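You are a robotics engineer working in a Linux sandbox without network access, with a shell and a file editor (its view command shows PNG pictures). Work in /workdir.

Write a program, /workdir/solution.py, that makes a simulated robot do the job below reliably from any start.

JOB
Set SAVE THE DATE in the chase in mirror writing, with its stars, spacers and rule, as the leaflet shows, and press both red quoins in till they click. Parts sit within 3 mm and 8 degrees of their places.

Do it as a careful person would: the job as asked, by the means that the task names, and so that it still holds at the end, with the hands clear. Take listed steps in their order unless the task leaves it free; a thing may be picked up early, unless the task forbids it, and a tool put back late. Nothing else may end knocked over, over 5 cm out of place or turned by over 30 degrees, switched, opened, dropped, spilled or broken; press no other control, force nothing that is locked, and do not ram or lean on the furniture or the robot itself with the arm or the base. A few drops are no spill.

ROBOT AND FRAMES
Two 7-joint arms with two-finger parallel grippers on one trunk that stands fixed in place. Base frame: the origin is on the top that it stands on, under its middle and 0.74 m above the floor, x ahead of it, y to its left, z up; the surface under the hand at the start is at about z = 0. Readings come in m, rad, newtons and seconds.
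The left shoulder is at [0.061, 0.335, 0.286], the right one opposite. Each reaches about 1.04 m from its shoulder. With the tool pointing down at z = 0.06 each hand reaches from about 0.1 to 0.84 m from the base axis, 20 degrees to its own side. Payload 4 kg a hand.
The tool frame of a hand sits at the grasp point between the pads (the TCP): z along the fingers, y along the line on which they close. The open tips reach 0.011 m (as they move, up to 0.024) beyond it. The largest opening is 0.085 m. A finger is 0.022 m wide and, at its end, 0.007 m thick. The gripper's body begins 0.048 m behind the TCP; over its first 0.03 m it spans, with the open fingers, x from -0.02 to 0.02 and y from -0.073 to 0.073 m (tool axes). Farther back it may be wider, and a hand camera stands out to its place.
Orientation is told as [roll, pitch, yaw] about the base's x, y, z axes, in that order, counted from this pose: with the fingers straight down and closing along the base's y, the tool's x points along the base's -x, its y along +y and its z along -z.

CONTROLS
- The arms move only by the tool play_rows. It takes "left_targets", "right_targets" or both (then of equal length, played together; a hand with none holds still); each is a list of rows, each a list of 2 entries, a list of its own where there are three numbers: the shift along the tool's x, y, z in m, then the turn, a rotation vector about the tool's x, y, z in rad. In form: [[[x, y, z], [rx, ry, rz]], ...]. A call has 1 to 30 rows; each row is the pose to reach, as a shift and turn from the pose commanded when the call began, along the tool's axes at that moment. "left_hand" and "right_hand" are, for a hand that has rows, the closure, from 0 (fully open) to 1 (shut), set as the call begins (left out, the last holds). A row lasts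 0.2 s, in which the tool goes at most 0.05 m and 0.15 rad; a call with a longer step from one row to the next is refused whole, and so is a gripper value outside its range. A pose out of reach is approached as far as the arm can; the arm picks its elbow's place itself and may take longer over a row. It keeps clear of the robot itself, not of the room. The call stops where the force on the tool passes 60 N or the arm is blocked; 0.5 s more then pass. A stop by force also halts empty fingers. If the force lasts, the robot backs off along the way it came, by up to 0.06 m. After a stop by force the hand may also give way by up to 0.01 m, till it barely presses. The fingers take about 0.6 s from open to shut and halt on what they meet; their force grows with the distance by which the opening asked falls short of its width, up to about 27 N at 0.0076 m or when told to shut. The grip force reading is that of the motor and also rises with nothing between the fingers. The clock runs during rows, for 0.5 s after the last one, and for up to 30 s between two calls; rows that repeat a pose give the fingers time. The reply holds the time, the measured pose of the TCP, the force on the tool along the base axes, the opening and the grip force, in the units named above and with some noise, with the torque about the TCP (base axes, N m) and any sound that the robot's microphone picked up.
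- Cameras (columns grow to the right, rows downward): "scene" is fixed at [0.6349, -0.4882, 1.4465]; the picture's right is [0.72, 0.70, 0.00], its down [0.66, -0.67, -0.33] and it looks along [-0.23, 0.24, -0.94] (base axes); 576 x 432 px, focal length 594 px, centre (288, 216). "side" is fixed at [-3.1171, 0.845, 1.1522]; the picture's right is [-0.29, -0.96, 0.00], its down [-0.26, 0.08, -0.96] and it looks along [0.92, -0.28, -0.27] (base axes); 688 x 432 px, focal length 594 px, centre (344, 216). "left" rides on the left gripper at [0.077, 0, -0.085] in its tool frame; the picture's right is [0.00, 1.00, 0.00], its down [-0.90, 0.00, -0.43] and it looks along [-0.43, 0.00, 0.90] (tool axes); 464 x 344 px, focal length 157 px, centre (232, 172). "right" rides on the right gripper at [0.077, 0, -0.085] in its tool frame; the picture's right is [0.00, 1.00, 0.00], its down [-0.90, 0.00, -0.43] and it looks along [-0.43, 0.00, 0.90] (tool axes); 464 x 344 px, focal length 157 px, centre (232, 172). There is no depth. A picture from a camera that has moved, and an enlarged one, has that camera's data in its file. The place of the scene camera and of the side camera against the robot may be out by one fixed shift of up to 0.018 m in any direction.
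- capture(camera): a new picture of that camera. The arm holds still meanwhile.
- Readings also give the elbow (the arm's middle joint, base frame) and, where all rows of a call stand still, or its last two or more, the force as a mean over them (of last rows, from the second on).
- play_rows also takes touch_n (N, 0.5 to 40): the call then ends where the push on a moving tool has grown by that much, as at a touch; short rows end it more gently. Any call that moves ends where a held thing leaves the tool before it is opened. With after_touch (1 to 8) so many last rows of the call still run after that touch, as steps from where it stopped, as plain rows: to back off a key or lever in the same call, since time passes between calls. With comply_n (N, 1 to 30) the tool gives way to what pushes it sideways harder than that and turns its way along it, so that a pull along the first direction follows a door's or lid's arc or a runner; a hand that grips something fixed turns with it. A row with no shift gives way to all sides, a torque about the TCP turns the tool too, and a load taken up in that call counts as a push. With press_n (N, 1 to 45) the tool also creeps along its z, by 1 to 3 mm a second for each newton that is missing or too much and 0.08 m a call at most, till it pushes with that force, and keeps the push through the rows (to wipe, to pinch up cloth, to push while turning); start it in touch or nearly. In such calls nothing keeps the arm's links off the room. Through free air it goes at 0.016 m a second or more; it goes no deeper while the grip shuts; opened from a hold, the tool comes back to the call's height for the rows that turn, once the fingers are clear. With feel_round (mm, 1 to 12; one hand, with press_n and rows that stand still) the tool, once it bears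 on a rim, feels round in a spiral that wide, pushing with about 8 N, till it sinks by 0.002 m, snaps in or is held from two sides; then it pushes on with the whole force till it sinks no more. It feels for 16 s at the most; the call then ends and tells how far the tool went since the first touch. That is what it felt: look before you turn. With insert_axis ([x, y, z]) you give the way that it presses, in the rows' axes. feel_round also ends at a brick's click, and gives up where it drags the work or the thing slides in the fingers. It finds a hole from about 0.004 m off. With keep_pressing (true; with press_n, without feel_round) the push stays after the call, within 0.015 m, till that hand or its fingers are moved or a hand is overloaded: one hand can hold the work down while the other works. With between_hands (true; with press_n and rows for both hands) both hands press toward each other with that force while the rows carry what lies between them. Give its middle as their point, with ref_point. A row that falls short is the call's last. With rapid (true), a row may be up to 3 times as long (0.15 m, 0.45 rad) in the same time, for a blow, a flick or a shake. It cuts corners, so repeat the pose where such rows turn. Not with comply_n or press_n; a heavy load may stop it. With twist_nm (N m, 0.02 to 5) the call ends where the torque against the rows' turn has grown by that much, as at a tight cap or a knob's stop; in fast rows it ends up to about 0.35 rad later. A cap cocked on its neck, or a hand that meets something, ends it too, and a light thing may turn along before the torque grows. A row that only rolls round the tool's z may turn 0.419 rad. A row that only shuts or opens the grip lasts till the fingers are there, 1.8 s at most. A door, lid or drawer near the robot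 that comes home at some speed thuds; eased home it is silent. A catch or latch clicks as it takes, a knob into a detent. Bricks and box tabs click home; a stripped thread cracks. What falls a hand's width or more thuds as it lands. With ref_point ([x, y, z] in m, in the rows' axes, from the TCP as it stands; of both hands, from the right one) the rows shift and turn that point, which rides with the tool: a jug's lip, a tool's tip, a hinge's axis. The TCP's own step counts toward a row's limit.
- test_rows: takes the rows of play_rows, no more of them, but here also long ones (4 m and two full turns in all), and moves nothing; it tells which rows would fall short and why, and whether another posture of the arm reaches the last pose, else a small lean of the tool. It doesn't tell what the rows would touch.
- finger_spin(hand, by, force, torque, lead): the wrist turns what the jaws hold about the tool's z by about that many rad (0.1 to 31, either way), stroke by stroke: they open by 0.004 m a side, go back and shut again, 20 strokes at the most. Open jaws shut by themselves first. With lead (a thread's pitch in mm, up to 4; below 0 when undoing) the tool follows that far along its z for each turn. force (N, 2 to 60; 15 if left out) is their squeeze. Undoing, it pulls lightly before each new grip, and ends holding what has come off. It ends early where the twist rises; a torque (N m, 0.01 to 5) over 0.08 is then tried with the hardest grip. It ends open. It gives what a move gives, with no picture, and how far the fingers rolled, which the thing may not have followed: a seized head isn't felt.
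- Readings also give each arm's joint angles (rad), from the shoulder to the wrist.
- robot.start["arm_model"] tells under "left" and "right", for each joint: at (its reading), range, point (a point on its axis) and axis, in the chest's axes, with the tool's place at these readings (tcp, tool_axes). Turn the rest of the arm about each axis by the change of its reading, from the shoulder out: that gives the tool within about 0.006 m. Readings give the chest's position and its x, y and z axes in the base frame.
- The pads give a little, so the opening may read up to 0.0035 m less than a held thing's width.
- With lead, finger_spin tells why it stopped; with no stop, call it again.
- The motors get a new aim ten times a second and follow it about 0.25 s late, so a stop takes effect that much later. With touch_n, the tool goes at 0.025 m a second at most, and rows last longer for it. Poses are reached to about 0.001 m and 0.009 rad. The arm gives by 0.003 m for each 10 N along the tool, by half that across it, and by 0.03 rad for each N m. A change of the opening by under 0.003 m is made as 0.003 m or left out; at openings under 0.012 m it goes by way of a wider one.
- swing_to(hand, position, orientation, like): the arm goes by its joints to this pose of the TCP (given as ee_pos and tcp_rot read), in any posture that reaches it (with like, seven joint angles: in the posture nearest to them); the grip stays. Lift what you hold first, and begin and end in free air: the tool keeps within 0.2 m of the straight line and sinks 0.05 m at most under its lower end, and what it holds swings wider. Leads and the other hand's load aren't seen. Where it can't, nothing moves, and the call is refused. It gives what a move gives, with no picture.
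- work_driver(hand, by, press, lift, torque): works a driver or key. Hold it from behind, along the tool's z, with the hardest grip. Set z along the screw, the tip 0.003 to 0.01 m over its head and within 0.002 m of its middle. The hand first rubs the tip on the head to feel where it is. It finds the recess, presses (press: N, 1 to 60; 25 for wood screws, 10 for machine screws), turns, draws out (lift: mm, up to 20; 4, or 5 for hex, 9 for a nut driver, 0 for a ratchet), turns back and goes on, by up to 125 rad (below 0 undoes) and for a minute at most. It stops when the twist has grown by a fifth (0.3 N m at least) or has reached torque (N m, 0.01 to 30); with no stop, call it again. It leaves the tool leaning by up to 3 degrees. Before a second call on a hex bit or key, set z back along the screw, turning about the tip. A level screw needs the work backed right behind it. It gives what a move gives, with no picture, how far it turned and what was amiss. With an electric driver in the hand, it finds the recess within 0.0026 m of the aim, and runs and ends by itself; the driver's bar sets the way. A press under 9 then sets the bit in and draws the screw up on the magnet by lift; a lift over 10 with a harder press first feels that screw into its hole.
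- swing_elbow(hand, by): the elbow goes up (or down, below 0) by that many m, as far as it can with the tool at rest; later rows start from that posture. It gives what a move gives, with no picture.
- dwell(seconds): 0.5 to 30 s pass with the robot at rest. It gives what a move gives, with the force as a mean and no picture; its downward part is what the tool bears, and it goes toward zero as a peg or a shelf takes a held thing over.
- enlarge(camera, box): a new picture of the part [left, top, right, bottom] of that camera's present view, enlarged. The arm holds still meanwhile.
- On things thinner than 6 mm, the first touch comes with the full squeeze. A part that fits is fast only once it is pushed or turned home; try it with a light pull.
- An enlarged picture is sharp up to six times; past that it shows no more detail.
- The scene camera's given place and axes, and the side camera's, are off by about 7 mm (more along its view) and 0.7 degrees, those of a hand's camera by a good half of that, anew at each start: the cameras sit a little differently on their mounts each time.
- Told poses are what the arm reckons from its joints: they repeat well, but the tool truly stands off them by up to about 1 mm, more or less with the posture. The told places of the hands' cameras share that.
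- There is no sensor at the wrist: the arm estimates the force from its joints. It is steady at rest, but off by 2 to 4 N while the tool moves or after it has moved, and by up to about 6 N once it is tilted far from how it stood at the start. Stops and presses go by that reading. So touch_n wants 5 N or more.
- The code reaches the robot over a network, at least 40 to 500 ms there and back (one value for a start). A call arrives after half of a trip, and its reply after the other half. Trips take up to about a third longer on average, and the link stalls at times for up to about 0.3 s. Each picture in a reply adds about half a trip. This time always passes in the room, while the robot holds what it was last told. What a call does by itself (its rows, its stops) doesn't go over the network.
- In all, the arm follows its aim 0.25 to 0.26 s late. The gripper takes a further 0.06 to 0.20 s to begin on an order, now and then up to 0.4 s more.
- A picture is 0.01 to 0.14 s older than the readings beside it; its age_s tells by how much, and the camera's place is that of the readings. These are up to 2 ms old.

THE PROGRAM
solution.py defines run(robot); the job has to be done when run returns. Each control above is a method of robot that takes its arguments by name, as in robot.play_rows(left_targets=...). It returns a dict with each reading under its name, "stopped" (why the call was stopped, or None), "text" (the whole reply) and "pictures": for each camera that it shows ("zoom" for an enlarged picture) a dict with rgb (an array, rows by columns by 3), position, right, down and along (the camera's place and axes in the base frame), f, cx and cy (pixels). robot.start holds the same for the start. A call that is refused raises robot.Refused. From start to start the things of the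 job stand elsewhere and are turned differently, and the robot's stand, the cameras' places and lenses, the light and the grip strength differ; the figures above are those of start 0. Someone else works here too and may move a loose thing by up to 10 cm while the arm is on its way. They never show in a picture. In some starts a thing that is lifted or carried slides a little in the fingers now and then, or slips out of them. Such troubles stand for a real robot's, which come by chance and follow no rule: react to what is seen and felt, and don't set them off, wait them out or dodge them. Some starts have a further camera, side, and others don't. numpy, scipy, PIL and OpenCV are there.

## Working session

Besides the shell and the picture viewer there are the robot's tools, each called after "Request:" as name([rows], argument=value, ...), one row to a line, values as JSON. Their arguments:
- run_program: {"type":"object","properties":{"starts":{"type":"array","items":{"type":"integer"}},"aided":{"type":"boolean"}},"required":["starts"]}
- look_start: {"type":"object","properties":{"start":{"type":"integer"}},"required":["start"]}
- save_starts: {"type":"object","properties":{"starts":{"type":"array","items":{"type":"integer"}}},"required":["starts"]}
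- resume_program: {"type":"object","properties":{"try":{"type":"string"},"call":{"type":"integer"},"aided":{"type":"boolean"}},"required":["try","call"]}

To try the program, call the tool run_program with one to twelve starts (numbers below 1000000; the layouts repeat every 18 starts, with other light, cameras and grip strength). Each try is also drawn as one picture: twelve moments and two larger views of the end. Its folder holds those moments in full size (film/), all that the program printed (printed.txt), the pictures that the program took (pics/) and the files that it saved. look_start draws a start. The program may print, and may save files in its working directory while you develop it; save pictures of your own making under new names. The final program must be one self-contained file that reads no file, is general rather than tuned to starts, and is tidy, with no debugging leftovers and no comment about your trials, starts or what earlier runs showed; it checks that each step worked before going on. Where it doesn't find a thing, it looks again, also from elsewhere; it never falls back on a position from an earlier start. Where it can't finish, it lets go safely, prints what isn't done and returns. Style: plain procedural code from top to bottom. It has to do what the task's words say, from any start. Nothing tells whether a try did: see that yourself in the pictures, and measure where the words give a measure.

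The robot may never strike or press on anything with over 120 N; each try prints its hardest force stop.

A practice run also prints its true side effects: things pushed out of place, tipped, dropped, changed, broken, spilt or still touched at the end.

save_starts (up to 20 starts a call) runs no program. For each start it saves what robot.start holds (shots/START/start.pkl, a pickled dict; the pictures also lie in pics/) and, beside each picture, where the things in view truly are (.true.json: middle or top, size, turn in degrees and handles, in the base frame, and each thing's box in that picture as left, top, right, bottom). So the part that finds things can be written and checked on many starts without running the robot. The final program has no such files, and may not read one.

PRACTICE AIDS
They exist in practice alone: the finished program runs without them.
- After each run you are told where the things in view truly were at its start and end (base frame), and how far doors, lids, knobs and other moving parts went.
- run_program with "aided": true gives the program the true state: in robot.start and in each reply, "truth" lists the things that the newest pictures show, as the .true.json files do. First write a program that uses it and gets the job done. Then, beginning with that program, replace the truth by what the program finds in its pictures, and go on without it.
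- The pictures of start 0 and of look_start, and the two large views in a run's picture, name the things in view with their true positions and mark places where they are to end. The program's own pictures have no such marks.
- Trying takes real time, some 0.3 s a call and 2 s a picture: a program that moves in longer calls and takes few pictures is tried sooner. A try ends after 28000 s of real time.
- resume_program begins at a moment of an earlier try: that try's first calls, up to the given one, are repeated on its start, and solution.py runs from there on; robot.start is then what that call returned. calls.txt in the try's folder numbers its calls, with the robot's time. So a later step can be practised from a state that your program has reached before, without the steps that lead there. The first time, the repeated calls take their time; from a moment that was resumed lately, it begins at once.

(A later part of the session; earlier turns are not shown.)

```bash
cd /workdir && cat src/c_reach.py src/d_move.py
```

```text
# ------------------------------------------------------------------------------------- reach

def wrist_offset(hand, tool):
    return tool[:3, 3] - WRIST_TO_TCP * tool[:3, 2] - SHOULDER[hand]


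def posture(hand, tool):
    """The joint angles that put a hand at a pose with the elbow up, or as near as they can."""
    x, y, z = wrist_offset(hand, tool)
    bend = (x * x + y * y + z * z - UPPER_ARM ** 2 - FOREARM ** 2) / (2 * UPPER_ARM * FOREARM)
    elbow = math.acos(min(max(bend, -1), 1))
    azimuth = math.atan2(y, x)
    shoulder = (math.atan2(math.hypot(x, y), z)
                - math.atan2(FOREARM * math.sin(elbow), UPPER_ARM + FOREARM * math.cos(elbow)))
    rest = pose(yaw=azimuth, pitch=shoulder + elbow)[:3, :3].T @ tool[:3, :3] * [-1, -1, 1]
    side = SIDE[hand]
    return [-side * azimuth, shoulder, 0.0, elbow, side * math.atan2(rest[1, 2], rest[0, 2]),
            math.acos(min(max(rest[2, 2], -1), 1)), side * math.atan2(rest[2, 1], -rest[2, 0])]


def twist(hand, tool):
    """How far the camera is turned from pointing away from the arm's own base."""
    x, y, _ = tool[:3, 3] - SHOULDER[hand]
    return wrap(angles(tool)[0] + np.pi - math.atan2(y, x))


def facing(hand, position, turn, pitch=0.0, roll=0.0):
    """The tool pose at a position that has the given twist."""
    x, y, _ = np.array(position) - SHOULDER[hand]
    return tool_pose(position, math.atan2(y, x) + turn - np.pi, pitch, roll)


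def leeway(tool):
    """How far the hand, its camera and the wrist are from the robot's own columns, and from getting behind them."""
    points = apply(tool, [(0, 0, 0), CAMERA, (0, 0, -WRIST_TO_TCP)]).tolist()
    gaps = [math.hypot(x - a, y - b) - girth - radius
            for (x, y, _), girth in zip(points, (0.06, 0.04, 0.065)) for a, b, radius in COLUMNS]
    return min(*gaps, points[2][0] + 0.06)


def strain(hand, tool):
    """How awkward a pose is for an arm: zero with room to spare, infinite where it cannot be held."""
    span = np.linalg.norm(wrist_offset(hand, tool))
    if not NEAREST_WRIST < span < FARTHEST_WRIST:
        return np.inf
    joints = posture(hand, tool)
    roll = max(abs(joints[6]), abs(twist(hand, tool)))
    gap = leeway(tool)
    if roll > 2.8 or joints[5] > 1.95 or abs(joints[4]) > 2.2 or gap < 0:
        return np.inf
    return (2 * max(roll - 1.8, 0) ** 2 + 20 * max(span - 0.66, 0) + 30 * max(0.26 - span, 0)
            + 3 * max(1 - gap / 0.05, 0) ** 2)


def within_reach(hand, tool, margin=-0.004):
    """The pose, moved toward or away from the arm's base as far as its reach demands."""
    offset = wrist_offset(hand, tool)
    radius = np.linalg.norm(offset[:2])
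    near, far = (math.sqrt(max(span ** 2 - offset[2] ** 2, 0.2 ** 2))
                 for span in (NEAREST_WRIST + margin, FARTHEST_WRIST - margin))
    return pose([*offset[:2] * (np.clip(radius, near, far) / radius - 1), 0]) @ tool


def glide(hand, start, goal, step):
    """Poses in steps from start to goal, turning the way that keeps the last joint in range."""
    ends = np.array([[*tool[:3, 3], twist(hand, tool), *angles(tool)[1:]] for tool in (start, goal)])
    count = 1
    while True:
        poses = [within_reach(hand, facing(hand, between[:3], *between[3:]))
                 for between in np.linspace(*ends, count + 1)[1:-1]] + [goal]
        rows = np.array([row(a, b) for a, b in zip([start] + poses, poses)])
        excess = (np.linalg.norm(rows, axis=2) / [step, 0.135]).max()
        if excess <= 1 or count > 200:
            return poses
        count = max(count + 1, int(count * excess))


def row(start, goal):
    """The shift and the turn that lead from one pose to another, along the axes of the first."""
    change = np.linalg.inv(start) @ goal
    return [change[:3, 3].tolist(), Rotation.from_matrix(change[:3, :3]).as_rotvec().tolist()]


# ------------------------------------------------------------------------------------ moving

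def note(world, reply):
    """Keeps the readings of a reply."""
    world.readings = reply
    for line in reply["text"].splitlines():
        if not re.match("left_|right_|clock|chest|head pan|(left|right) joints allow|a touch in row", line) and "as much as was asked" not in line:  #D
            print(("! " if line.startswith("heard") else "  ") + f"{reply['clock']} {line[:200]}")  #D
        for sound in re.findall("snap|click|pop", line) if line.startswith("heard") else []:
            world.clicked = sound != "pop"
    for hand in SIDE:
        roll, pitch, yaw = reply[f"{hand}_tcp_rot"]
        world.tools[hand] = tool_pose(reply[f"{hand}_ee_pos"], yaw, pitch, roll)
    return reply


def tool_of(world):
    return world.tools[world.hand]


def reading(world, name):
    return world.readings[f"{world.hand}_{name}"]


def play(world, poses, opening=None, **options):
    """Leads the working hand through the poses. Gives the reason if it was stopped."""
    if opening is not None:
        options[f"{world.hand}_hand"] = max(1 - opening / FULL_OPENING, 0)
    options[f"{world.hand}_targets"] = [row(tool_of(world), goal) for goal in poses]
    stopped = note(world, world.robot.play_rows(**options))["stopped"]
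    if held := world.held:
        world.trail = [(tool_of(world) @ held.pose)[:3, 3]] + world.trail[:1]
        if reading(world, "grip_width") < held.width / 2:
            world.held = None
            raise Mishap(f"the {held.kind} has slipped out of the fingers")
    return stopped


def move(world, goal, step=0.04, opening=None):
    """Goes straight to a pose through free air. Where the arm gets no farther, it goes back."""
    while True:
        start = tool_of(world)
        poses = glide(world.hand, start, goal, step)
        batch = poses[:20]
        if stopped := play(world, batch + batch[-1:], opening):
            raise Mishap(stopped)
        shift, turn = np.linalg.norm(row(tool_of(world), batch[-1]), axis=1)
        if shift > 0.006 or turn > 0.05:
            print(f"  short {np.round(batch[-1][:3, 3], 3)} at {np.round(tool_of(world)[:3, 3], 3)} {shift:.3f} {turn:.3f} q {reading(world, 'joint angles')} F {reading(world, 'wrist_force')}")  #D
            world.blocked = True
            play(world, glide(world.hand, tool_of(world), start, step)[:30])
            raise Mishap("the arm falls short")
        if len(poses) == len(batch):
            return


def feel(world, goal, force, step=0.004):
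    """Goes slowly toward a pose close by. Tells whether a touch ended the move."""
    poses = glide(world.hand, tool_of(world), goal, max(step, math.dist(tool_of(world)[:3, 3], goal[:3, 3]) / 25))
    return play(world, poses, touch_n=force) is not None


def sink(world, goal, force):
    """Lowers the held part toward a pose below where it will bear, and leaves it barely pressing."""
    if not feel(world, goal, force, 0.002):
        print(f"  no touch {(tool_of(world)[2, 3] - goal[2, 3]) * 1000:.1f}")  #D
        play(world, [raised(tool_of(world), tool_of(world)[2, 3] - goal[2, 3])])


def set_fingers(world, opening):
    play(world, [tool_of(world)] * 2, opening)
    return reading(world, "grip_width")


def rise(world, height):
    """Lifts the hand straight up to a height, and takes most of the lean out of it."""
    high = raised(tool_of(world), max(height - tool_of(world)[2, 3], 0))
    for goal, step in ((high, 0.015), (straightened(high), 0.04)):
        move(world, within_reach(world.hand, goal), step)


def intrusion(world, tool):
    """How far the hand, its camera or the wrist come too close to what stands round the open ground."""
    points = apply(tool, [(0, 0, 0), (0, -0.07, -0.06), (0, 0.07, -0.06), CAMERA, (0, 0, -0.15), (0, 0, -0.3)])
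    return max(*[0.05, 0.0, 0.0, 0.025, 0.055, 0.055] - look_up(world.room, points), 0)


def burden(world, hand, tool):
    """How awkward a pose is for an arm, what stands about and the parked arm included."""
    idle = world.parking["left" if hand == "right" else "right"]
    gap = math.dist(apply(tool, (0, 0, -WRIST_TO_TCP))[:2], idle[:2])
    return strain(hand, tool) + 40 * intrusion(world, tool) + 10 * max(0.3 - gap, 0) + 200 * max(0.16 - gap, 0)


def route(world, goal):
    """The poses to head for: the goal, after a detour if the straight way intrudes anywhere."""
    hand, start = world.hand, tool_of(world)

    def cost(goals):
        poses = [tool for a, b in zip([start] + goals, goals) for tool in glide(hand, a, b, 0.04)]
        return max(max(intrusion(world, tool), 0.03 * (leeway(tool) < 0)) for tool in poses) + 0.0002 * len(poses)

    if cost([goal]) < max(intrusion(world, start), intrusion(world, goal)) + 0.015:
        return [goal]
    z = max(start[2, 3], goal[2, 3])
    spots = MAP_POINTS[::15, ::15][world.room[::15, ::15] > 0.08]
    detours = [facing(hand, (x, y, z), twist(hand, end)) for x, y, _ in spots for end in (start, goal)]
    return min([[goal]] + [[via, goal] for via in detours if strain(hand, via) < np.inf], key=cost)


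def swing(world, goal):
    """Goes by the joints to a pose high above the table, ending with the elbow up."""
    yaw, pitch, roll = angles(goal)
    try:
        reply = world.robot.swing_to(hand=world.hand, position=goal[:3, 3].tolist(),
                                     orientation=[roll, pitch, yaw], like=posture(world.hand, goal))
    except world.robot.Refused as refusal:
        print(f"! swing refused {refusal}")  #D
        move(world, goal)
    else:
        if note(world, reply)["stopped"]:
            raise Mishap(reply["stopped"])


def above(world, hand, tool):
    """A high pose near another one, from which the arm can swing clear of everything."""
    turn = np.clip(twist(hand, tool), -2.4, 2.4)
    for x, y in np.linspace(tool[:2, 3], (0.36, 0.08 * SIDE[hand]), 13):
        high = facing(hand, (x, y, 0.32), turn)
        easy = 0.32 < math.dist((x, y), SHOULDER[hand][:2]) < 0.52 and SIDE[hand] * y > -0.06
        if easy and look_up(world.room, (x, y)) > 0.14:
            break
    return high


def roll_to(world, turn):
    """Turns the hand about its own axis to a given twist, as far as it goes."""
    while abs(change := twist(world.hand, tool_of(world)) - turn) > 0.3:
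        start = tool_of(world)
        rolls = np.linspace(0, np.clip(change, -2.8, 2.8), 9)[1:]
        stopped = play(world, [start @ pose(yaw=roll) for roll in rolls])
        if stopped or np.allclose(tool_of(world), start, atol=0.1):
            return


def park(world):
    """Takes the working hand up and aside, out of the other one's way."""
    hand = world.hand
    if hand is not None:
        if tool_of(world)[2, 3] < 0.3:
            move(world, above(world, hand, tool_of(world)))
        swing(world, facing(hand, world.parking[hand], np.clip(twist(hand, tool_of(world)), -2.4, 2.4)))
        world.hand = None


def unblock(world):
    """Frees an arm that has got no farther: goes up as far as it can and swings to an easy pose."""
    start = tool_of(world)
    play(world, [raised(start, z) for z in np.linspace(0, max(0.25 - start[2, 3], 0), 9)[1:]])
    if tool_of(world)[2, 3] > 0.14:
        swing(world, facing(world.hand, (0.38, 0.12 * SIDE[world.hand], 0.32), twist(world.hand, start) / 2))
    world.blocked = False


def bring_in(world, hand, goal):
    """Swings a hand from its parking place to a high pose, once the other one is parked."""
    park(world)
    world.hand = hand
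    roll_to(world, twist(hand, goal))
    swing(world, goal)


def travel(world, hand, goal, step=0.04, opening=None):
    """Brings a hand to a pose above the work, with the other one out of the way."""
    if world.hand != hand:
        bring_in(world, hand, above(world, hand, goal))
    for waypoint in route(world, goal):
        move(world, waypoint, step, opening)
    sag = SHOULDER[hand][2] + UPPER_ARM * math.cos(posture(hand, goal)[1]) - reading(world, "elbow")[2]
    print(f"   travel {hand} {np.round(goal[:3, 3], 3)} sag {sag:.3f} q {reading(world, 'joint angles')}")  #D
    if sag > 0.03:
        note(world, world.robot.swing_elbow(hand=hand, by=float(sag)))


# ----------------------------------------------------------------------------------- looking

def look(world, points=None):
    """A view by the working hand's camera, enlarged to the given points."""
    hand, camera = world.hand, world.cameras[world.hand]
    if points is None:
        picture = world.robot.capture(camera=hand)["pictures"][hand]
    else:
        camera.pose = tool_of(world) @ camera.on_tool @ camera.mount
        pixels = np.clip(project(camera, points), 0, camera.size)
        low, high = pixels.min(axis=0), pixels.max(axis=0)
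        size = camera.size * max(*(high - low) / camera.size, 1 / 6)
        corner = np.clip((low + high - size) / 2, 0, camera.size - size)
        box = np.round([*corner, *(corner + size)]).astype(int).tolist()
        picture = world.robot.enlarge(camera=hand, box=box)["pictures"]["zoom"]
    return make_view(picture, camera.mount, camera.gains)


def credible(world, parts):
    """The parts, less those seen where a closer look has already shown nothing."""
    return [part for part in parts
            if all(part.kind != kind or apart(part.pose, place) > 0.006 for kind, place in world.mirages)]


def remember(world, parts):
    """Takes newly seen parts into the list of loose ones, in place of what was thought to be there."""
    for part in credible(world, parts):
        former = [old for old in world.loose if apart(old.pose, part.pose) < 0.013]
        if part.kind in SYMMETRIC:
            # A part that looks the same both ways up is taken to stand as it did, or as the letters by it.
            like = ([old for old in former if old.kind == part.kind]
                    or [other for other in parts + world.loose
                        if other.kind not in SYMMETRIC and apart(other.pose, part.pose) < 0.15])
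            if sum(other.pose[:2, 0] @ part.pose[:2, 0] for other in like) < 0:
                part.pose = part.pose @ HALF_TURN
        world.loose = [old for old in world.loose if all(old is not gone for gone in former)] + [part]


def note_rule(world, place):
    if place is not None:
        world.loose = [part for part in world.loose if part.kind != "rule"]
        remember(world, [SimpleNamespace(kind="rule", pose=place)])


def forget(world, place):
    world.loose = [part for part in world.loose if apart(part.pose, place) > 0.005]


def calibrate(world, hand, tray):
    """Works out how a hand's camera sits on it, from views of a tray at several turns and heights."""
    camera = world.cameras[hand]
    views, spots, sights = [], [], []
    sense = np.copysign(1, twist(hand, world.tools[hand]))
    for turn, aside, z in ((1.5, 0, 0.19), (0.7, 0.05, 0.10), (0, -0.07, 0.17), (0, 0.07, 0.17),
                           (-0.7, -0.05, 0.10), (-1.5, 0, 0.19)):
        tool = facing(hand, (*tray[:2], z), sense * turn) @ pose((-0.04, aside, 0))
        with suppress(Mishap):
            travel(world, hand, within_reach(hand, tool, margin=0.03), opening=FULL_OPENING)
        views.append(look(world, corners(pose(tray), 1.2 * z, 1.2 * z)))
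        for block in find_blocks(views[-1], tray, 0.16, world.chase, free=(0, 1, 2, 5)):
            middle = block.pose[:3, 3]
            known = [k for k, spot in enumerate(spots) if math.dist(spot, middle) < 0.028]
            sights.append((views[-1], known[0] if known else len(spots), project(views[-1], middle)))
            spots += [] if known else [middle]
    if len(sights) - len(spots) < 8:
        return False

    def misses(unknowns):
        mount = twisted(np.eye(4), unknowns[:6])
        for view in views:
            view.pose = view.told @ mount
        points = np.c_[unknowns[6:].reshape(-1, 2), np.array(spots)[:, 2]]
        errors = [(project(view, points[k]) - pixel) * view.pose[2, 3] / view.f for view, k, pixel in sights]
        return np.r_[np.ravel(errors), 0.03 * unknowns[:6]]

    result = least_squares(misses, np.r_[np.zeros(6), np.array(spots)[:, :2].ravel()],
                           loss="cauchy", f_scale=0.0005, x_scale=0.001)
    print(f"calibrated {hand} {np.round(result.x[:6] * 1000, 2)} median {np.median(np.abs(result.fun)) * 1000:.3f} sights {len(sights)} spots {len(spots)}")  #D
    if np.median(np.abs(misses(result.x))) > 0.0005:
        return False
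    camera.mount = twisted(np.eye(4), result.x[:6])
    for view in views:
        remember(world, find_blocks(view, tray, 0.16, world.chase))
    return True


def map_ground(world, table):
    """Maps how far each point lies inside the open ground, and inside bare table or a tray's floor."""
    def inside(area):
        return MAP_PITCH * (ndimage.distance_transform_edt(area) - ndimage.distance_transform_edt(~area))

    chase = on_chase(world.chase, MAP_POINTS)
    trays = np.any([tray.area for tray in world.trays], axis=0)
    ground = cv2.morphologyEx((table | chase | trays).astype(np.uint8), cv2.MORPH_CLOSE, disc(7))
    labels, _ = ndimage.label(cv2.morphologyEx(ground, cv2.MORPH_OPEN, disc(3)))
    ground = labels == labels[chase].max()
    world.room = inside(ground)
    world.floors = {0.0: inside(table & ground & ~trays), TRAY_FLOOR: inside(trays) - RIM_WIDTH}
    for (hand, side), y in product(SIDE.items(), (0.30, 0.35, 0.40, 0.45)):
        if look_up(world.room, (0.35, side * y)) > 0.12:
            world.parking[hand] = (0.35, side * y, 0.48)


def scenery(world, margin, without=None):
    """A map of the heights of the trays, the chase and the known parts, all widened by a margin."""
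    inside = cv2.resize(world.floors[TRAY_FLOOR], None, fx=4, fy=4)
    on_rim = np.abs(inside + RIM_WIDTH / 2) < RIM_WIDTH / 2 + margin
    heights = np.select([on_rim, inside > -margin], [TRAY_RIM, TRAY_FLOOR])
    boxes = [(world.chase, CHASE_SIZE, margin, CHASE_TOP)]
    boxes += [(world.chase @ pose((0, y, 0)), size, -margin, CHANNEL_FLOOR) for y, *size in CHANNELS]
    for frame, parts in ((world.chase, world.done), (np.eye(4), world.loose)):
        boxes += [(frame @ part.pose, size_of(part.kind)[:2], margin, (frame @ part.pose)[2, 3] + RELIEF)
                  for part in parts if part is not without]
    for frame, size, growth, height in boxes:
        if min(size) + 2 * growth > 0:
            cv2.fillConvexPoly(heights, cells(heights, corners(frame, *np.add(size, 2 * growth))), height)
    return heights


def raise_hands(world):
    """Lifts both hands clear, parks them elbow up and balances their cameras' colours."""
    for hand in sorted(SIDE, key=lambda hand: -SIDE[hand] * world.tools[hand][1, 3]):
        world.hand = hand
        start = tool_of(world)
        play(world, [raised(start, z) for z in np.linspace(0, max(0.38 - start[2, 3], 0), 9)[1:]], FULL_OPENING)
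        note(world, world.robot.swing_elbow(hand=hand, by=0.3))
        swing(world, facing(hand, world.parking[hand], -1.3 * SIDE[hand]))
        world.cameras[hand].gains = colour_gains(look(world))
    world.hand = None


def lookouts():
    """The hands and the poses from which the whole table is in view."""
    return [(hand, tool_pose((x, y, 0.44), np.pi)) for hand, x, y in
            (("left", 0.31, 0.03), ("right", 0.31, -0.06), ("left", 0.24, -0.04), ("right", 0.40, 0.02))]


def take_stock(world, views):
    """Notes the chase, the trays, the rule and the open ground from views of the whole table."""
    table = np.zeros(MAP_POINTS.shape[:2], bool)
    world.trays, chases = [], []
    for hand, view in views:
        view.pose = view.told @ world.cameras[hand].mount
        table |= surfaces(map_view(view, 0))[0]
        world.trays += [new for new in find_trays(view)
                        if all(math.dist(new.middle, old.middle) > 0.1 for old in world.trays)]
        chases.append(find_chase(view))
    world.chase = next((chase for chase in chases if chase is not None), world.chase)
    if world.chase is not None and world.trays:
        map_ground(world, table)
        for _, view in views:
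            note_rule(world, find_rule(view))


def survey(world):
    """Looks over the table from above, and calibrates both cameras on the blocks in the trays."""
    views = []
    for hand, tool in lookouts():
        bring_in(world, hand, tool)
        views.append((hand, look(world)))
        take_stock(world, views)
        if world.chase is not None and len(world.trays) > 1:
            break
    if world.chase is None or not world.trays:
        raise Stuck("the chase or the trays are nowhere to be seen")
    for hand in sorted(SIDE, key=lambda hand: hand != world.hand):
        trays = sorted(world.trays, key=lambda tray: math.dist(tray.middle, SHOULDER[hand]))
        if not any(calibrate(world, hand, tray.middle) for tray in trays[:1] + trays):
            raise Stuck(f"the {hand} camera does not show the blocks clearly")
    take_stock(world, views)
    print("chase", np.round(world.chase[:3, 3], 4), np.degrees(heading(world.chase)), "trays", [np.round(t.middle, 3) for t in world.trays], world.parking)  #D
    print("loose", " ".join(f"{p.kind}({p.pose[0, 3]:.3f},{p.pose[1, 3]:.3f},{np.degrees(heading(p.pose)):.0f})" for p in world.loose))  #D


def vantage(world, hand, wanted):
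    """The pose nearest to a wanted one from which a hand can safely look, and how poor it is."""
    options = []
    for share in (0, 0.15, 0.3):
        inward = pose([*share * (np.array([0.33, 0.1 * SIDE[hand]]) - wanted[:2, 3]), 0])
        tool = within_reach(hand, inward @ wanted, 0.02)
        options.append((burden(world, hand, tool) + 200 * intrusion(world, tool) + 30 * apart(tool, wanted), tool))
    return min(options, key=lambda option: option[0])


def look_from(world, plans, points):
    """Views of some points from the cheapest of several plans, each a hand and its wanted poses."""
    def cost(plan):
        hand, tools = plan
        change = 0.5 * (hand != world.hand) + 0.15 * abs(twist(hand, tools[0]) - twist(hand, world.tools[hand]))
        return np.mean([min(vantage(world, hand, tool)[0], 20) for tool in tools]) + change

    hand, tools = min(plans, key=cost)
    views = []
    for poorness, tool in (vantage(world, hand, tool) for tool in tools):
        if poorness < 10:
            with suppress(Mishap):
                travel(world, hand, tool, opening=FULL_OPENING)
                views.append(look(world, points))
    return views


def look_down(world, point, height, size):
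    """A view of a square of ground from straight above, in a list that is empty if it is out of reach."""
    plans = [(hand, [facing(hand, (*point[:2], height), turn) @ pose((-0.3 * height, 0, 0))])
             for hand, turn in product(SIDE, np.linspace(-2.4, 2.4, 13))]
    return look_from(world, plans, corners(pose((*point[:2], BODY)), size, size))


def look_round(world, point, height, size):
    """Views of a square of ground from four sides."""
    plans = []
    for hand, turn, sense in product(SIDE, np.linspace(-1.8, 1.8, 7), (-1, 1)):
        tools = [facing(hand, (*point[:2], height), turn + sense * more) @ pose((-0.055, aside * height, 0))
                 for more, aside in ((-0.8, 0.85), (-0.8, -0.85), (0.8, -0.85), (0.8, 0.85))]
        plans.append((hand, tools))
    return look_from(world, plans, corners(pose((*point[:2], BODY)), size, size))


def inspect(world, kind, point):
    """Looks from all sides for a part near a point, other than the known ones. Gives the likeliest
    pose with its score, and whether the part stands upright there on the table or in a tray."""
    views, seen = look_down(world, point, 0.21, 0.24), []
    for view in views:
        seen = find_blocks(view, point, 0.15, world.chase)
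        if kind == "rule" and (rough := find_rule(view, point[:2], (0.4, 0.4))) is not None:
            seen.append(SimpleNamespace(kind=kind, pose=fit_rule(view, rough)[0]))
    strangers = [part.pose for part in credible(world, seen) if part.kind == kind
                 and all(old.kind != kind or apart(old.pose, part.pose) > 0.008 for old in world.loose)]
    remember(world, [part for part in seen if all(part.pose is not other for other in strangers)])
    point = min([place[:3, 3] for place in strangers] or [point], key=lambda other: math.dist(other, point))
    for _ in range(2):
        views += look_round(world, point, *((0.19, 0.25) if kind == "rule" else (0.12, 0.15)))
        found, score = None, 0
        if len(views) > 2:
            found, score = find_body(views, kind, point, scenery(world, -0.0045), strangers)
        print(f"! inspect {kind} at {np.round(point[:2], 3)} views {len(views)} score {score:.2f} " + ("" if found is None else f"pos {np.round(found[:3, 3], 3)} up {np.round(found[2, :3], 2)} strangers {[np.round(s[:3, 3], 3).tolist() for s in strangers]}"))  #D
        if score < LIKELY or math.dist(found[:2, 3], point[:2]) < 0.05:
            break
        point, views = found[:3, 3], []
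    for place in strangers if score > LIKELY else []:
        if math.dist(place[:3, 3], found[:3, 3]) < 0.004 and found[2, 2] > 0.997:
            return SimpleNamespace(kind=kind, pose=place, score=1, standing=True)
    return SimpleNamespace(kind=kind, pose=found, score=score, standing=False)


def search(world, kind):
    """Looks for a stray part: where it was last, then, if one of its kind is still unaccounted
    for, in the trays and all over the open ground. Gives it, or None."""
    points, sightings = list(world.trail), []
    if sum(part.kind == kind for part in world.loose + world.done) < sum(place.kind == kind for place in forme()):
        last = (points or [world.chase[:3, 3]])[0]
        others = list(MAP_POINTS[10::35, 10::35][world.room[10::35, 10::35] > 0.05])
        others.sort(key=lambda point: math.dist(point, last))
        near = 4 * bool(points)
        points += others[:near] + [tray.middle for tray in world.trays] + others[near:]
    for k, point in enumerate(points):
        if all(math.dist(point[:2], former[:2]) > 0.04 for former in points[:k]):
            sightings.append(inspect(world, kind, point))
            if sightings[-1].score > CERTAIN:
                return sightings[-1]
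            if world.blocked:
                unblock(world)
    if any(part.kind == kind for part in world.loose):
        return None
    return max((part for part in sightings if part.score > LIKELY), key=lambda part: part.score, default=None)
```

```bash
cd /workdir && cat src/b_tell.py src/e_plan.py
```

```text
# ------------------------------------------------------------------- parts that lie any way up

EDGE_BINS = 12
LIKELY, CERTAIN = 0.6, 0.73  # scores of a pose
CUBE_TURNS = Rotation.create_group("O").as_matrix()


@lru_cache(None)
def solid(kind):
    """The body of a part as a prism: its vertices about its centre, its edges as pairs of vertices,
    its faces with the top first, and the mixes of vertices that give points on edges and faces."""
    x, y, z = WIDTH[kind] / 2, DEPTH[kind] / 2, BODY / 2
    half = [(x, z), (x, QUOIN_TAPER - z), (QUOIN_SOLE / 2, -z)] if kind == "quoin" else [(x, z), (x, -z)]
    profile = [(-x, z)] + half + [(-a, b) for a, b in half[:0:-1]]
    n = len(profile)
    vertices = np.array([(a, side, b) for side in (-y, y) for a, b in profile])
    faces = [[k, (k + 1) % n, (k + 1) % n + n, k + n] for k in range(n)]
    faces += [[*range(n)][::-1], [*range(n, 2 * n)]]
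    normals = np.array([np.cross(*np.diff(vertices[face[:3]], axis=0)) for face in faces])
    normals /= np.linalg.norm(normals, axis=1, keepdims=True)
    pairs = np.array(sorted({(min(pair), max(pair)) for face in faces for pair in zip(face, np.roll(face, 1))}))
    borders = np.array([[a in face and b in face for a, b in pairs] for face in faces], np.float32)
    for edge in np.flatnonzero(np.linalg.norm(borders.T @ normals, axis=1) > 1.9):
        # A blunt edge shows only in outline, when just one of its faces is in view.
        borders[borders[:, edge].argmax(), edge] = -1
    unit = np.eye(2 * n, dtype=np.float32)
    shares = np.linspace(0.12, 0.88, 4, dtype=np.float32)[:, None]
    return SimpleNamespace(
        vertices=vertices, normals=normals, pairs=pairs, borders=borders,
        offsets=np.array([normal @ vertices[face[0]] for normal, face in zip(normals, faces)]),
        on_edges=np.array([shares * unit[a] + (1 - shares) * unit[b] for a, b in pairs]),
        on_faces=np.array([0.45 * unit[face].mean(axis=0) + 0.55 * unit[face[:2] + face[-2:]] for face in faces]))


def clues(view, kind, slack):
    """Maps of a view, blurred by some slack: its edges in each direction, then how well each
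    point would pass for the top of a part of the kind, and for any other face of it."""
    scale = view.f / (1.2 * view.pose[2, 3])
    rgb = cv2.GaussianBlur(view.rgb, (0, 0), 0.8)
    across, down = (cv2.Sobel(np.log(rgb + 20), -1, *order, scale=1 / 8) for order in ((1, 0), (0, 1)))
    slopes = np.array([np.abs(math.cos(turn) * down - math.sin(turn) * across).max(axis=2)
                       for turn in np.arange(EDGE_BINS) * np.pi / EDGE_BINS])
    steepest = slopes.max(axis=0)
    ridge = np.maximum(steepest - 0.85 * cv2.GaussianBlur(steepest, (0, 0), 2.5) - 0.5 * np.median(steepest), 0)
    strength = ridge / np.hypot(cv2.dilate(ridge, disc(2)), 0.012)
    r, g, b = np.moveaxis(rgb, -1, 0)
    yellow = (g - b) / (g + b + 1)
    if kind == "quoin":
        colour = (r > 1.7 * g) & (g < 1.5 * b + 8)
    elif kind == "spacer":
        colour = (np.abs(yellow) < 0.06) + 0.5 * ((yellow >= 0.06) & (yellow < 0.18))
    else:
        colour = np.clip((yellow - 0.08) / 0.12, 0, 1) * (g > 0.45 * r)
    top = side = colour - cv2.dilate(strength, disc(1))
    if kind in GLYPHS:
        top = cv2.dilate(np.clip(steepest / 0.15, 0, 1) * (yellow > 0.05), disc(round(0.003 * scale)))
    maps = [cv2.dilate(strength * (slope / (steepest + 1e-6)) ** 6, disc(int(slack * scale))) for slope in slopes]
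    return np.array([cv2.GaussianBlur(each.astype(np.float32), (0, 0), max(slack * scale, 0.7))
                     for each in maps + [top, side]])


def agreement(views, maps, kind, turns, centres):
    """How well bodies at many poses agree with the views."""
    body = solid(kind)
    total = 0
    for view, layers in zip(views, maps):
        size = np.array(layers.shape[:0:-1])
        pixels = project(view, body.vertices @ turns.transpose(0, 2, 1) + centres[:, None]).astype(np.float32)
        eyes = np.einsum("nij,ni->nj", turns, view.pose[:3, 3] - centres)
        frontal = np.maximum(eyes @ body.normals.T - body.offsets, 0) / np.linalg.norm(eyes, axis=1, keepdims=True)

        def mean(weights, mixes, layer):
            u, v = (np.rint(pixels[..., k] @ mixes.reshape(-1, mixes.shape[2]).T).astype(int) for k in (0, 1))
            values = layers[np.repeat(layer, 4, axis=-1), np.clip(v, 0, size[1] - 1), np.clip(u, 0, size[0] - 1)]
            values *= (u >= 0) & (v >= 0) & (u < size[0]) & (v < size[1])
            return (values * np.repeat(weights, 4, axis=1)).sum(axis=1) / (4 * weights.sum(axis=1))

        spans = pixels[:, body.pairs[:, 1]] - pixels[:, body.pairs[:, 0]]
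        bins = np.rint(np.arctan2(spans[..., 1], spans[..., 0]) * EDGE_BINS / np.pi).astype(int) % EDGE_BINS
        lengths = np.linalg.norm(spans, axis=2) ** 0.5 * np.abs((frontal > 0) @ body.borders).clip(0, 1)
        total += (mean(lengths, body.on_edges, bins)
                  + 0.5 * mean(frontal, body.on_faces, EDGE_BINS + (np.arange(len(body.normals)) > 0)))
    return total / len(views)


@lru_cache(None)
def ink(kind):
    """Points on the raised face of a part, about its centre, and how far each is inked above the mean."""
    spots = np.array(list(product(np.linspace(-0.46, 0.46, 12), repeat=2))) * size_of(kind)[:2]
    inked = sum(np.array([cv2.pointPolygonTest(loop.astype(np.float32), spot, False) > 0 for spot in spots])
                for loop in glyph(kind)) % 2
    return np.c_[spots, np.full(len(spots), BODY / 2 + RELIEF)], (inked - inked.mean()) / inked.std()


def legibility(views, kind, turns, centres):
    """For many poses: above zero if the views that face the top show the letter there, below if not."""
    points, inked = ink(kind)
    points = points @ turns.transpose(0, 2, 1) + centres[:, None]
    total = 0
    for view in views:
        eyes = view.pose[:3, 3] - centres
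        frontal = (turns[:, :, 2] * eyes).sum(axis=1) / np.linalg.norm(eyes, axis=1)
        shades = np.log(sample(view.rgb[..., 1], project(view, points)) + 10)
        match = shades @ inked / len(inked) / np.hypot(shades.std(axis=1), 0.1)
        total += np.nan_to_num(match - 0.25) * frontal.clip(0)
    return total / len(views)


def find_body(views, kind, middle, heights, hunches):
    """The pose of a part near a point, whichever way it lies, and how well it fits the views.
    Some hunches and many random poses are tried, and the best of them are bettered in ever smaller steps."""
    body, random = solid(kind), np.random.default_rng(0)
    probes = np.r_[body.vertices, body.vertices[body.pairs].mean(axis=1), body.normals * 0.003]
    reach = np.linalg.norm(np.cross(np.eye(3), body.vertices[0]), axis=1)

    def scores(turns, centres):
        points = probes @ turns.transpose(0, 2, 1) + centres[:, None]
        sunk = (look_up(heights, points) - points[..., 2]).max(axis=1)
        read = legibility(views, kind, turns, centres) if kind in GLYPHS and slack < 0.002 else 0
        tilt = np.arccos(np.abs(turns[:, 2]).max(axis=1).clip(0.98, 1))
        return agreement(views, maps, kind, turns, centres) + 0.7 * read - 0.15 * tilt - 80 * (sunk - 0.002).clip(0)

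    def best(turns, centres, count):
        batches = [slice(k, k + 5000) for k in range(0, len(turns), 5000)]
        values = np.concatenate([scores(turns[batch], centres[batch]) for batch in batches])
        chosen = np.argsort(-values)[:count]
        return turns[chosen], centres[chosen], values[chosen]

    def spun(count, spread):
        return Rotation.from_rotvec(random.normal(size=(count, 3)) * spread).as_matrix()

    maps = [clues(view, kind, 0.002) for view in views]
    points = random.uniform([-0.1, -0.1, 0.003], [0.1, 0.1, 0.065], (32000, 1, 3)) + [*middle[:2], 0]
    odds = (points[:, 0, 2] > look_up(heights, points[:, 0])).astype(float)
    for view, layers in zip(views, maps):
        edginess, likeness = (cv2.GaussianBlur(part.max(axis=0), (0, 0), 5).clip(0, 1) + 0.1
                              for part in np.split(layers, [EDGE_BINS]))
        odds *= sample(edginess * likeness, project(view, points), 0.2)[:, 0] ** 0.7
    count = 100000
    centres = random.choice(points[:, 0], count, p=odds / odds.sum()) + random.normal(0, 0.002, (count, 3))
    tilts = random.choice([0.03, 0.4], (count, 1))
    turns = spun(count, [0, 0, 9]) @ spun(count, tilts) @ random.choice(CUBE_TURNS, count)
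    passes = (0.002, 0, 1200, 6), (0.002, 0, 200, 8), (0.001, 20, 60, 8), (0.0004, 3, 24, 12)
    for slack, relabel, keep, rounds in passes:
        if relabel:
            # The bodies are nearly cubes, so the best ones are tried with each face as the top.
            turns = np.array([*(turns[:relabel, None] @ CUBE_TURNS).reshape(-1, 3, 3),
                              *(each[:3, :3] for each in hunches)])
            centres = np.array([*np.repeat(centres[:relabel], len(CUBE_TURNS), axis=0),
                                *(apply(each, (0, 0, -BODY / 2)) for each in hunches)])
            maps = [clues(view, kind, slack) for view in views]
        turns, centres, values = best(turns, centres, keep)
        brood = max(8, 3000 // keep)
        for _ in range(rounds):
            steps = random.choice([0.4 * slack, slack, 0.003], (keep * brood, 1))
            tried = (np.repeat(turns, brood, axis=0) @ spun(keep * brood, steps / reach),
                     np.repeat(centres, brood, axis=0) + random.normal(size=(keep * brood, 3)) * steps * 0.7)
            results = scores(*tried)
            winners = results.reshape(keep, brood).argmax(axis=1) + brood * np.arange(keep)
            gain = results[winners] > values
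            turns[gain], centres[gain], values[gain] = (each[winners[gain]] for each in (*tried, results))
        turns, centres, values = best(turns, centres, keep)
    turn = turns[0] * [1, -1, -1] if kind == "spacer" and turns[0, 2, 2] < 0 else turns[0]
    return joined(turn, centres[0]) @ pose((0, 0, BODY / 2)), values[0]


# ---------------------------------------------------------------------------------- planning

# A grip tells which hand takes a part of which kind at which pose, the grasp (the tool's pose in the
# part's frame), the part's size across the fingers, their opening before they shut, and a cost. It has
# a spot if the part is first to be stood there instead of going to its place.

def forme():
    """The places in the chase, in the order in which the leaflet fills them."""
    z = CHANNEL_FLOOR + BODY - CHASE_TOP
    places, quoins = [], []
    for y, kinds in ROWS:
        x = CHANNEL_END
        for kind in kinds:
            places.append(SimpleNamespace(kind=kind, pose=pose((x - WIDTH[kind] / 2, y, z))))
            x -= WIDTH[kind]
        quoins.append(SimpleNamespace(kind="quoin", pose=pose(((x - CHANNEL_END) / 2, y, z))))
    return places + [SimpleNamespace(kind="rule", pose=pose((0, 0, z)))] + quoins


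def lifted(place):
    """The pose of a part at the height at which it is carried."""
    return raised(place, CARRY_HEIGHT + BODY - place[2, 3])


def grasp_pose(kind, turn, lean):
    """The tool's pose in the frame of a part, with the pads kept back from its leading face."""
    tool = tool_pose((0, 0, PAD * abs(math.sin(lean)) - BITE), turn, lean) @ pose((0, 0, -TIP))
    lead = PAD * math.cos(lean) + BITE * max(math.tan(lean * math.cos(turn)), 0)
    return pose((min(WIDTH[kind] / 2 - 0.001 - lead, 0), 0, 0)) @ tool


def effort(world, hand, place, grasp):
    """How awkward it is for a hand to hold a part at a pose, and above it."""
    return max(burden(world, hand, place @ grasp), strain(hand, lifted(place) @ grasp))


def finger_points(opening):
    """Points on the ends of the opened fingers, and on the way that they close."""
    return np.array([(x, side * (opening / 2 + y), TIP) for x in np.linspace(-PAD, PAD, 5)
                     for side in (-1, 1) for y in np.linspace(-FINGER_SLACK, 0.008, 4)])


def finger_room(world, grip):
    """The gap between the opened fingers and the chase or the nearest other part."""
    fingers = apply(grip.pose @ grip.grasp, finger_points(grip.opening))
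    neighbours = [part for part in world.loose if 0.005 < apart(part.pose, grip.pose) < 0.1]
    boxes = [(part.pose, size_of(part.kind)[:2]) for part in neighbours]
    return min((np.abs(apply(np.linalg.inv(place), fingers))[:, :2] - np.divide(size, 2)).max(axis=1).min()
               for place, size in boxes + [(world.chase, CHASE_SIZE)])


def setbacks(world, hand, tool):
    """The cost of a grip for being like those that have failed at the same spot."""
    tips = pose((0, 0, TIP))
    return sum(2 + 2 * (hand == other and np.allclose(tool, old, atol=0.12)) for other, old in world.tried
               if apart(tool @ tips, old @ tips) < 0.012 and abs(tool[:3, 1] @ old[:3, 1]) > 0.9)


def grips_for(world, kind, place):
    """The ways in which either hand can hold an upright part at a pose, cheapest first."""
    options = []
    for hand, turn, lean in product(SIDE, (0, np.pi), np.linspace(-0.35, 0.35, 15)):
        grasp = grasp_pose(kind, turn, lean)
        cost = effort(world, hand, place, grasp) + 8 * abs(lean) + setbacks(world, hand, place @ grasp) / 2
        options.append(SimpleNamespace(kind=kind, hand=hand, grasp=grasp, across=DEPTH[kind],
                                       opening=DEPTH[kind] + 2 * FINGER_SLACK,
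                                       stance=pose((0, 0, BODY)), cost=cost, spot=None))
    return sorted((grip for grip in options if grip.cost < np.inf), key=lambda grip: grip.cost)


def direct_grips(world, part, target):
    """The ways to carry an upright part straight to its place."""
    options = []
    for flip in [np.eye(4)] + [HALF_TURN] * (part.kind in PLAIN):
        for grip in grips_for(world, part.kind, target):
            grip.pose = part.pose @ flip
            room = finger_room(world, grip)
            grip.cost += (effort(world, grip.hand, grip.pose, grip.grasp) + 0.2 * (grip.hand != world.hand)
                          + 500 * max(0.003 - room, 0) + 10 * (room < 0.0007)
                          + setbacks(world, grip.hand, grip.pose @ grip.grasp))
            options.append(grip)
    return options


@lru_cache(None)
def hand_points(opening):
    """Points on the fingers and round the gripper, its camera and the wrist."""
    turns = np.linspace(0, 2 * np.pi, 24, endpoint=False)
    sections = [(0, 0.016, opening / 2 + 0.03, z) for z in np.arange(-0.04, 0, 0.012)]
    sections += [(0, 0.028, 0.08, z) for z in np.arange(-0.07, -0.04, 0.012)]
    sections += [(0, 0.045 - 0.05 * z, 0.065, z) for z in np.arange(-0.32, -0.075, 0.012)]
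    sections += [(CAMERA[0], 0.025, 0.025, CAMERA[2] + z) for z in (-0.015, 0, 0.015)]
    rings = [np.c_[x + a * np.cos(turns), b * np.sin(turns), np.full(24, z)] for x, a, b, z in sections]
    return np.concatenate(rings + [finger_points(opening) - [0, 0, back] for back in (0, 0.008, 0.016)])


def scraping(maps, tool, opening):
    """The cost of a pose for touching the scenery, as mapped true to size and widened."""
    points = apply(tool, hand_points(opening))
    tight, wide = (look_up(heights, points) + 0.001 - points[:, 2] for heights in maps)
    return 12 * (tight.max() > 0) + 100 * tight.clip(0).sum() + 1.5 * (wide.max() > 0)


def stages(kind, tool, back):
    """The poses that lead to a leaning one: high above it, leaning there, and a way back from it."""
    behind = tool @ pose((0, 0, -back))
    high = raised(behind, max(0.065 + 0.85 * size_of(kind).max() - behind[2, 3], 0))
    return [straightened(high), high, behind]


def leaning_effort(world, hand, kind, tool):
    """How awkward it is for a hand to get to a pose that may lean far."""
    if strain(hand, tool) == np.inf:
        return np.inf
    return max(burden(world, hand, each) for each in stages(kind, tool, 0.03) + [tool])


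def lean_cost(tool):
    """The cost of a pose for leaning; the hand can lean far only with its camera on top."""
    _, pitch, _ = angles(tool)
    if tool[2, 2] > -0.3 or abs(tool[2, 1]) > 0.65 or pitch < -0.62:
        return np.inf
    return abs(pitch) + 4 * abs(tool[2, 1]) + 10 * max(pitch - 1.1, -0.5 - pitch, 0)


def turns_to_go(kind, up):
    """How many more times a part has to be turned over in the hand when this axis of it points up."""
    _, y, z = np.round(up)
    if z == 1 or (z and kind == "spacer"):
        return 0
    return 2 if z or (y and kind == "rule") else 1


@lru_cache(None)
def holds(kind):
    """The ways to hold a part so as to stand it on any of its faces. Each has the tool's pose in
    the part's frame, and as its stance the part's pose over the spot where it is stood."""
    size = size_of(kind)
    pad = np.array(list(product(np.arange(-0.01, 0.011, 0.002), [0], TIP - np.arange(0.001, 0.025, 0.002))))
    options = []
    aims = [(lean, 0) for lean in np.arange(-0.6, 1.25, 0.1)] + [(0, -0.004), (0, 0.004)]
    for turn, (lean, aside), back in product(CUBE_TURNS, aims, (-0.001, 0.002, 0.005, 0.008)):
        length, across, height = np.abs(turn) @ size
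        stance = joined(turn, (0, 0, height / 2)) @ pose((0, 0, BODY - size[2] / 2))
        tool = tool_pose((aside, 0, height / 2), 0, lean) @ pose((0, 0, -TIP - back))
        x, _, z = apply(tool, pad).T
        cover = np.mean((np.abs(x) < length / 2) & (z < height))
        if across < 0.05 and z.min() > 0.002 and cover > 0.08:
            cost = lean_cost(tool) + 20 * max(0.3 - cover, 0) + 50 * abs(aside)
            options.append(SimpleNamespace(kind=kind, grasp=np.linalg.inv(stance) @ tool, across=across,
                                           opening=across + 2 * FINGER_SLACK, stance=stance,
                                           steps=turns_to_go(kind, turn[2]), cost=cost))
    return options


def free_spots(world, kind, near):
    """Places on the table and in the trays with room for a part, at several headings, and not yet tried."""
    radius = max(WIDTH[kind] / 2 + 0.015, 0.036)
    points = [point + [0, 0, z] for z, room in world.floors.items() if not (z and kind == "rule")
              for point in MAP_POINTS[::5, ::5][room[::5, ::5] > radius]]
    points = [point for point in points if not on_chase(world.chase, point, radius)
              and all(math.dist(point[:2], part.pose[:2, 3]) > radius + WIDTH[part.kind] / 2 + 0.006
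                      for part in world.loose)]
    used = world.spots + [place for _, place in world.mirages]
    fresh = [point for point in points if all(math.dist(point[:2], place[:2, 3]) > 0.04 for place in used)]
    points = sorted(fresh or points, key=lambda point: math.dist(point[:2], near[:2, 3]))
    turns = np.arange(12) * np.pi / 6 + world.random.uniform(0, 0.5)
    return [pose(point, yaw) for point in points[::max(len(points) // 100, 1)] for yaw in turns]


def best_spot(world, grip, near, onward=None):
    """The cost and the free spot of the easiest way to stand a held part down. Given a function
    that tells the cost of going on from there, it counts that in."""
    maps = [scenery(world, margin) for margin in (0.002, 0.008)]
    options = []
    for spot in free_spots(world, grip.kind, near):
        cost = 3 * apart(spot, near) + 20 * max(0.12 - leeway(spot @ DOWN), 0) + world.random.uniform(0, 0.3)
        options.append((cost + leaning_effort(world, grip.hand, grip.kind, spot @ grip.stance @ grip.grasp), spot))
    best = np.inf, None
    for cost, spot in sorted(options, key=lambda option: option[0]):
        if cost < best[0]:
            cost += scraping(maps, spot @ grip.stance @ grip.grasp, grip.across + 2 * FINGER_SLACK)
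        if cost < best[0] and onward:
            cost += onward(spot @ grip.stance, maps)
        if cost < best[0]:
            best = cost, spot
    return best


def onward_cost(world, grip, target):
    """A function that tells how awkward the next grip will be, once the part stands at a pose."""
    placings = grips_for(world, grip.kind, target)[:6]
    turnings = [hold for hold in holds(grip.kind)
                if hold.steps < grip.steps and lean_cost(grip.stance @ hold.grasp) < np.inf][::3]

    def to_place(place, _):
        return min([20] + [each.cost + effort(world, each.hand, place, each.grasp) for each in placings])

    def to_turn(place, maps):
        return min([6] + [scraping(maps, place @ hold.grasp, hold.opening)
                          + min(leaning_effort(world, hand, grip.kind, place @ hold.grasp) for hand in SIDE)
                          for hold in turnings])

    return to_turn if grip.steps else to_place


def relay_grips(world, part, target):
    """The best few ways to carry a part to a free spot, so that it gets nearer to standing upright
    there and can be taken on to its place. Where there is little room, the fingers open less."""
    maps = [scenery(world, margin, without=part) for margin in (0, 0.003)]
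    options = []
    for hold in holds(part.kind):
        tool = part.pose @ hold.grasp
        if (cost := hold.cost + lean_cost(tool) + (8 + 3 * len(world.spots)) * hold.steps) < np.inf:
            scrape, opening = min((scraping(maps, tool, opening) + risk, opening)
                                  for opening, risk in ((hold.opening, 0), (hold.across + 0.003, 3)))
            for hand in SIDE:
                more = scrape + leaning_effort(world, hand, part.kind, tool) + setbacks(world, hand, tool)
                grip = SimpleNamespace(**vars(hold), hand=hand, pose=part.pose)
                grip.cost, grip.opening = cost + more, opening
                options.append(grip)
    chosen = []
    for grip in sorted(options, key=lambda grip: grip.cost):
        if grip.cost < min((other.cost for other in chosen), default=np.inf) and len(chosen) < 6 and not any(
                other.hand == grip.hand and np.allclose(other.stance, grip.stance) for other in chosen):
            cost, grip.spot = best_spot(world, grip, part.pose, onward_cost(world, grip, target))
            grip.cost += cost
            chosen.append(grip)
    return chosen


def choose_grip(world, place, stray=None):
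    """Which loose part is to fill a place and how to take it, or how to pick up a stray one."""
    target = world.chase @ place.pose
    parts = [stray] if stray else [part for part in world.loose if part.kind == place.kind]
    if not parts:
        raise Stuck(f"no {place.kind} is to be found")
    options = [] if stray else [grip for part in parts for grip in direct_grips(world, part, target)]
    if min((grip.cost for grip in options), default=np.inf) > 5:
        options += [grip for part in parts for grip in relay_grips(world, part, target)]
    options = [grip for grip in options if grip.cost < np.inf]
    if not options:
        raise Stuck(f"there is no way to bring the {place.kind} to its place")
    return min(options, key=lambda grip: grip.cost + 2 * (grip.spot is not None))


def pressing_pose(world, home):
    """The hand and the pose in which its shut fingertips rest on a quoin, clear of the type."""
    options = []
    for hand, turn, lean in product(SIDE, np.arange(4) * np.pi / 2, np.linspace(-0.35, 0.35, 15)):
        tips = tool_pose((0, 0, 0), turn, lean)
        points = apply(tips, np.c_[rectangle(2 * PAD, 0.014), np.zeros(4)])
        lowest = points[points[:, 2] < points[:, 2].min() + 0.001].mean(axis=0)
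        grasp = pose(-lowest - [max((points - lowest)[:, 0].max() - 0.0055, 0), 0, 0]) @ tips @ pose((0, 0, -TIP))
        change = 1 if hand != world.hand else 0.2 * abs(twist(hand, home @ grasp) - twist(hand, tool_of(world)))
        options.append((effort(world, hand, home, grasp) + 15 * abs(lean) + change, hand, home @ grasp))
    return min(options, key=lambda option: option[0])[1:]
```

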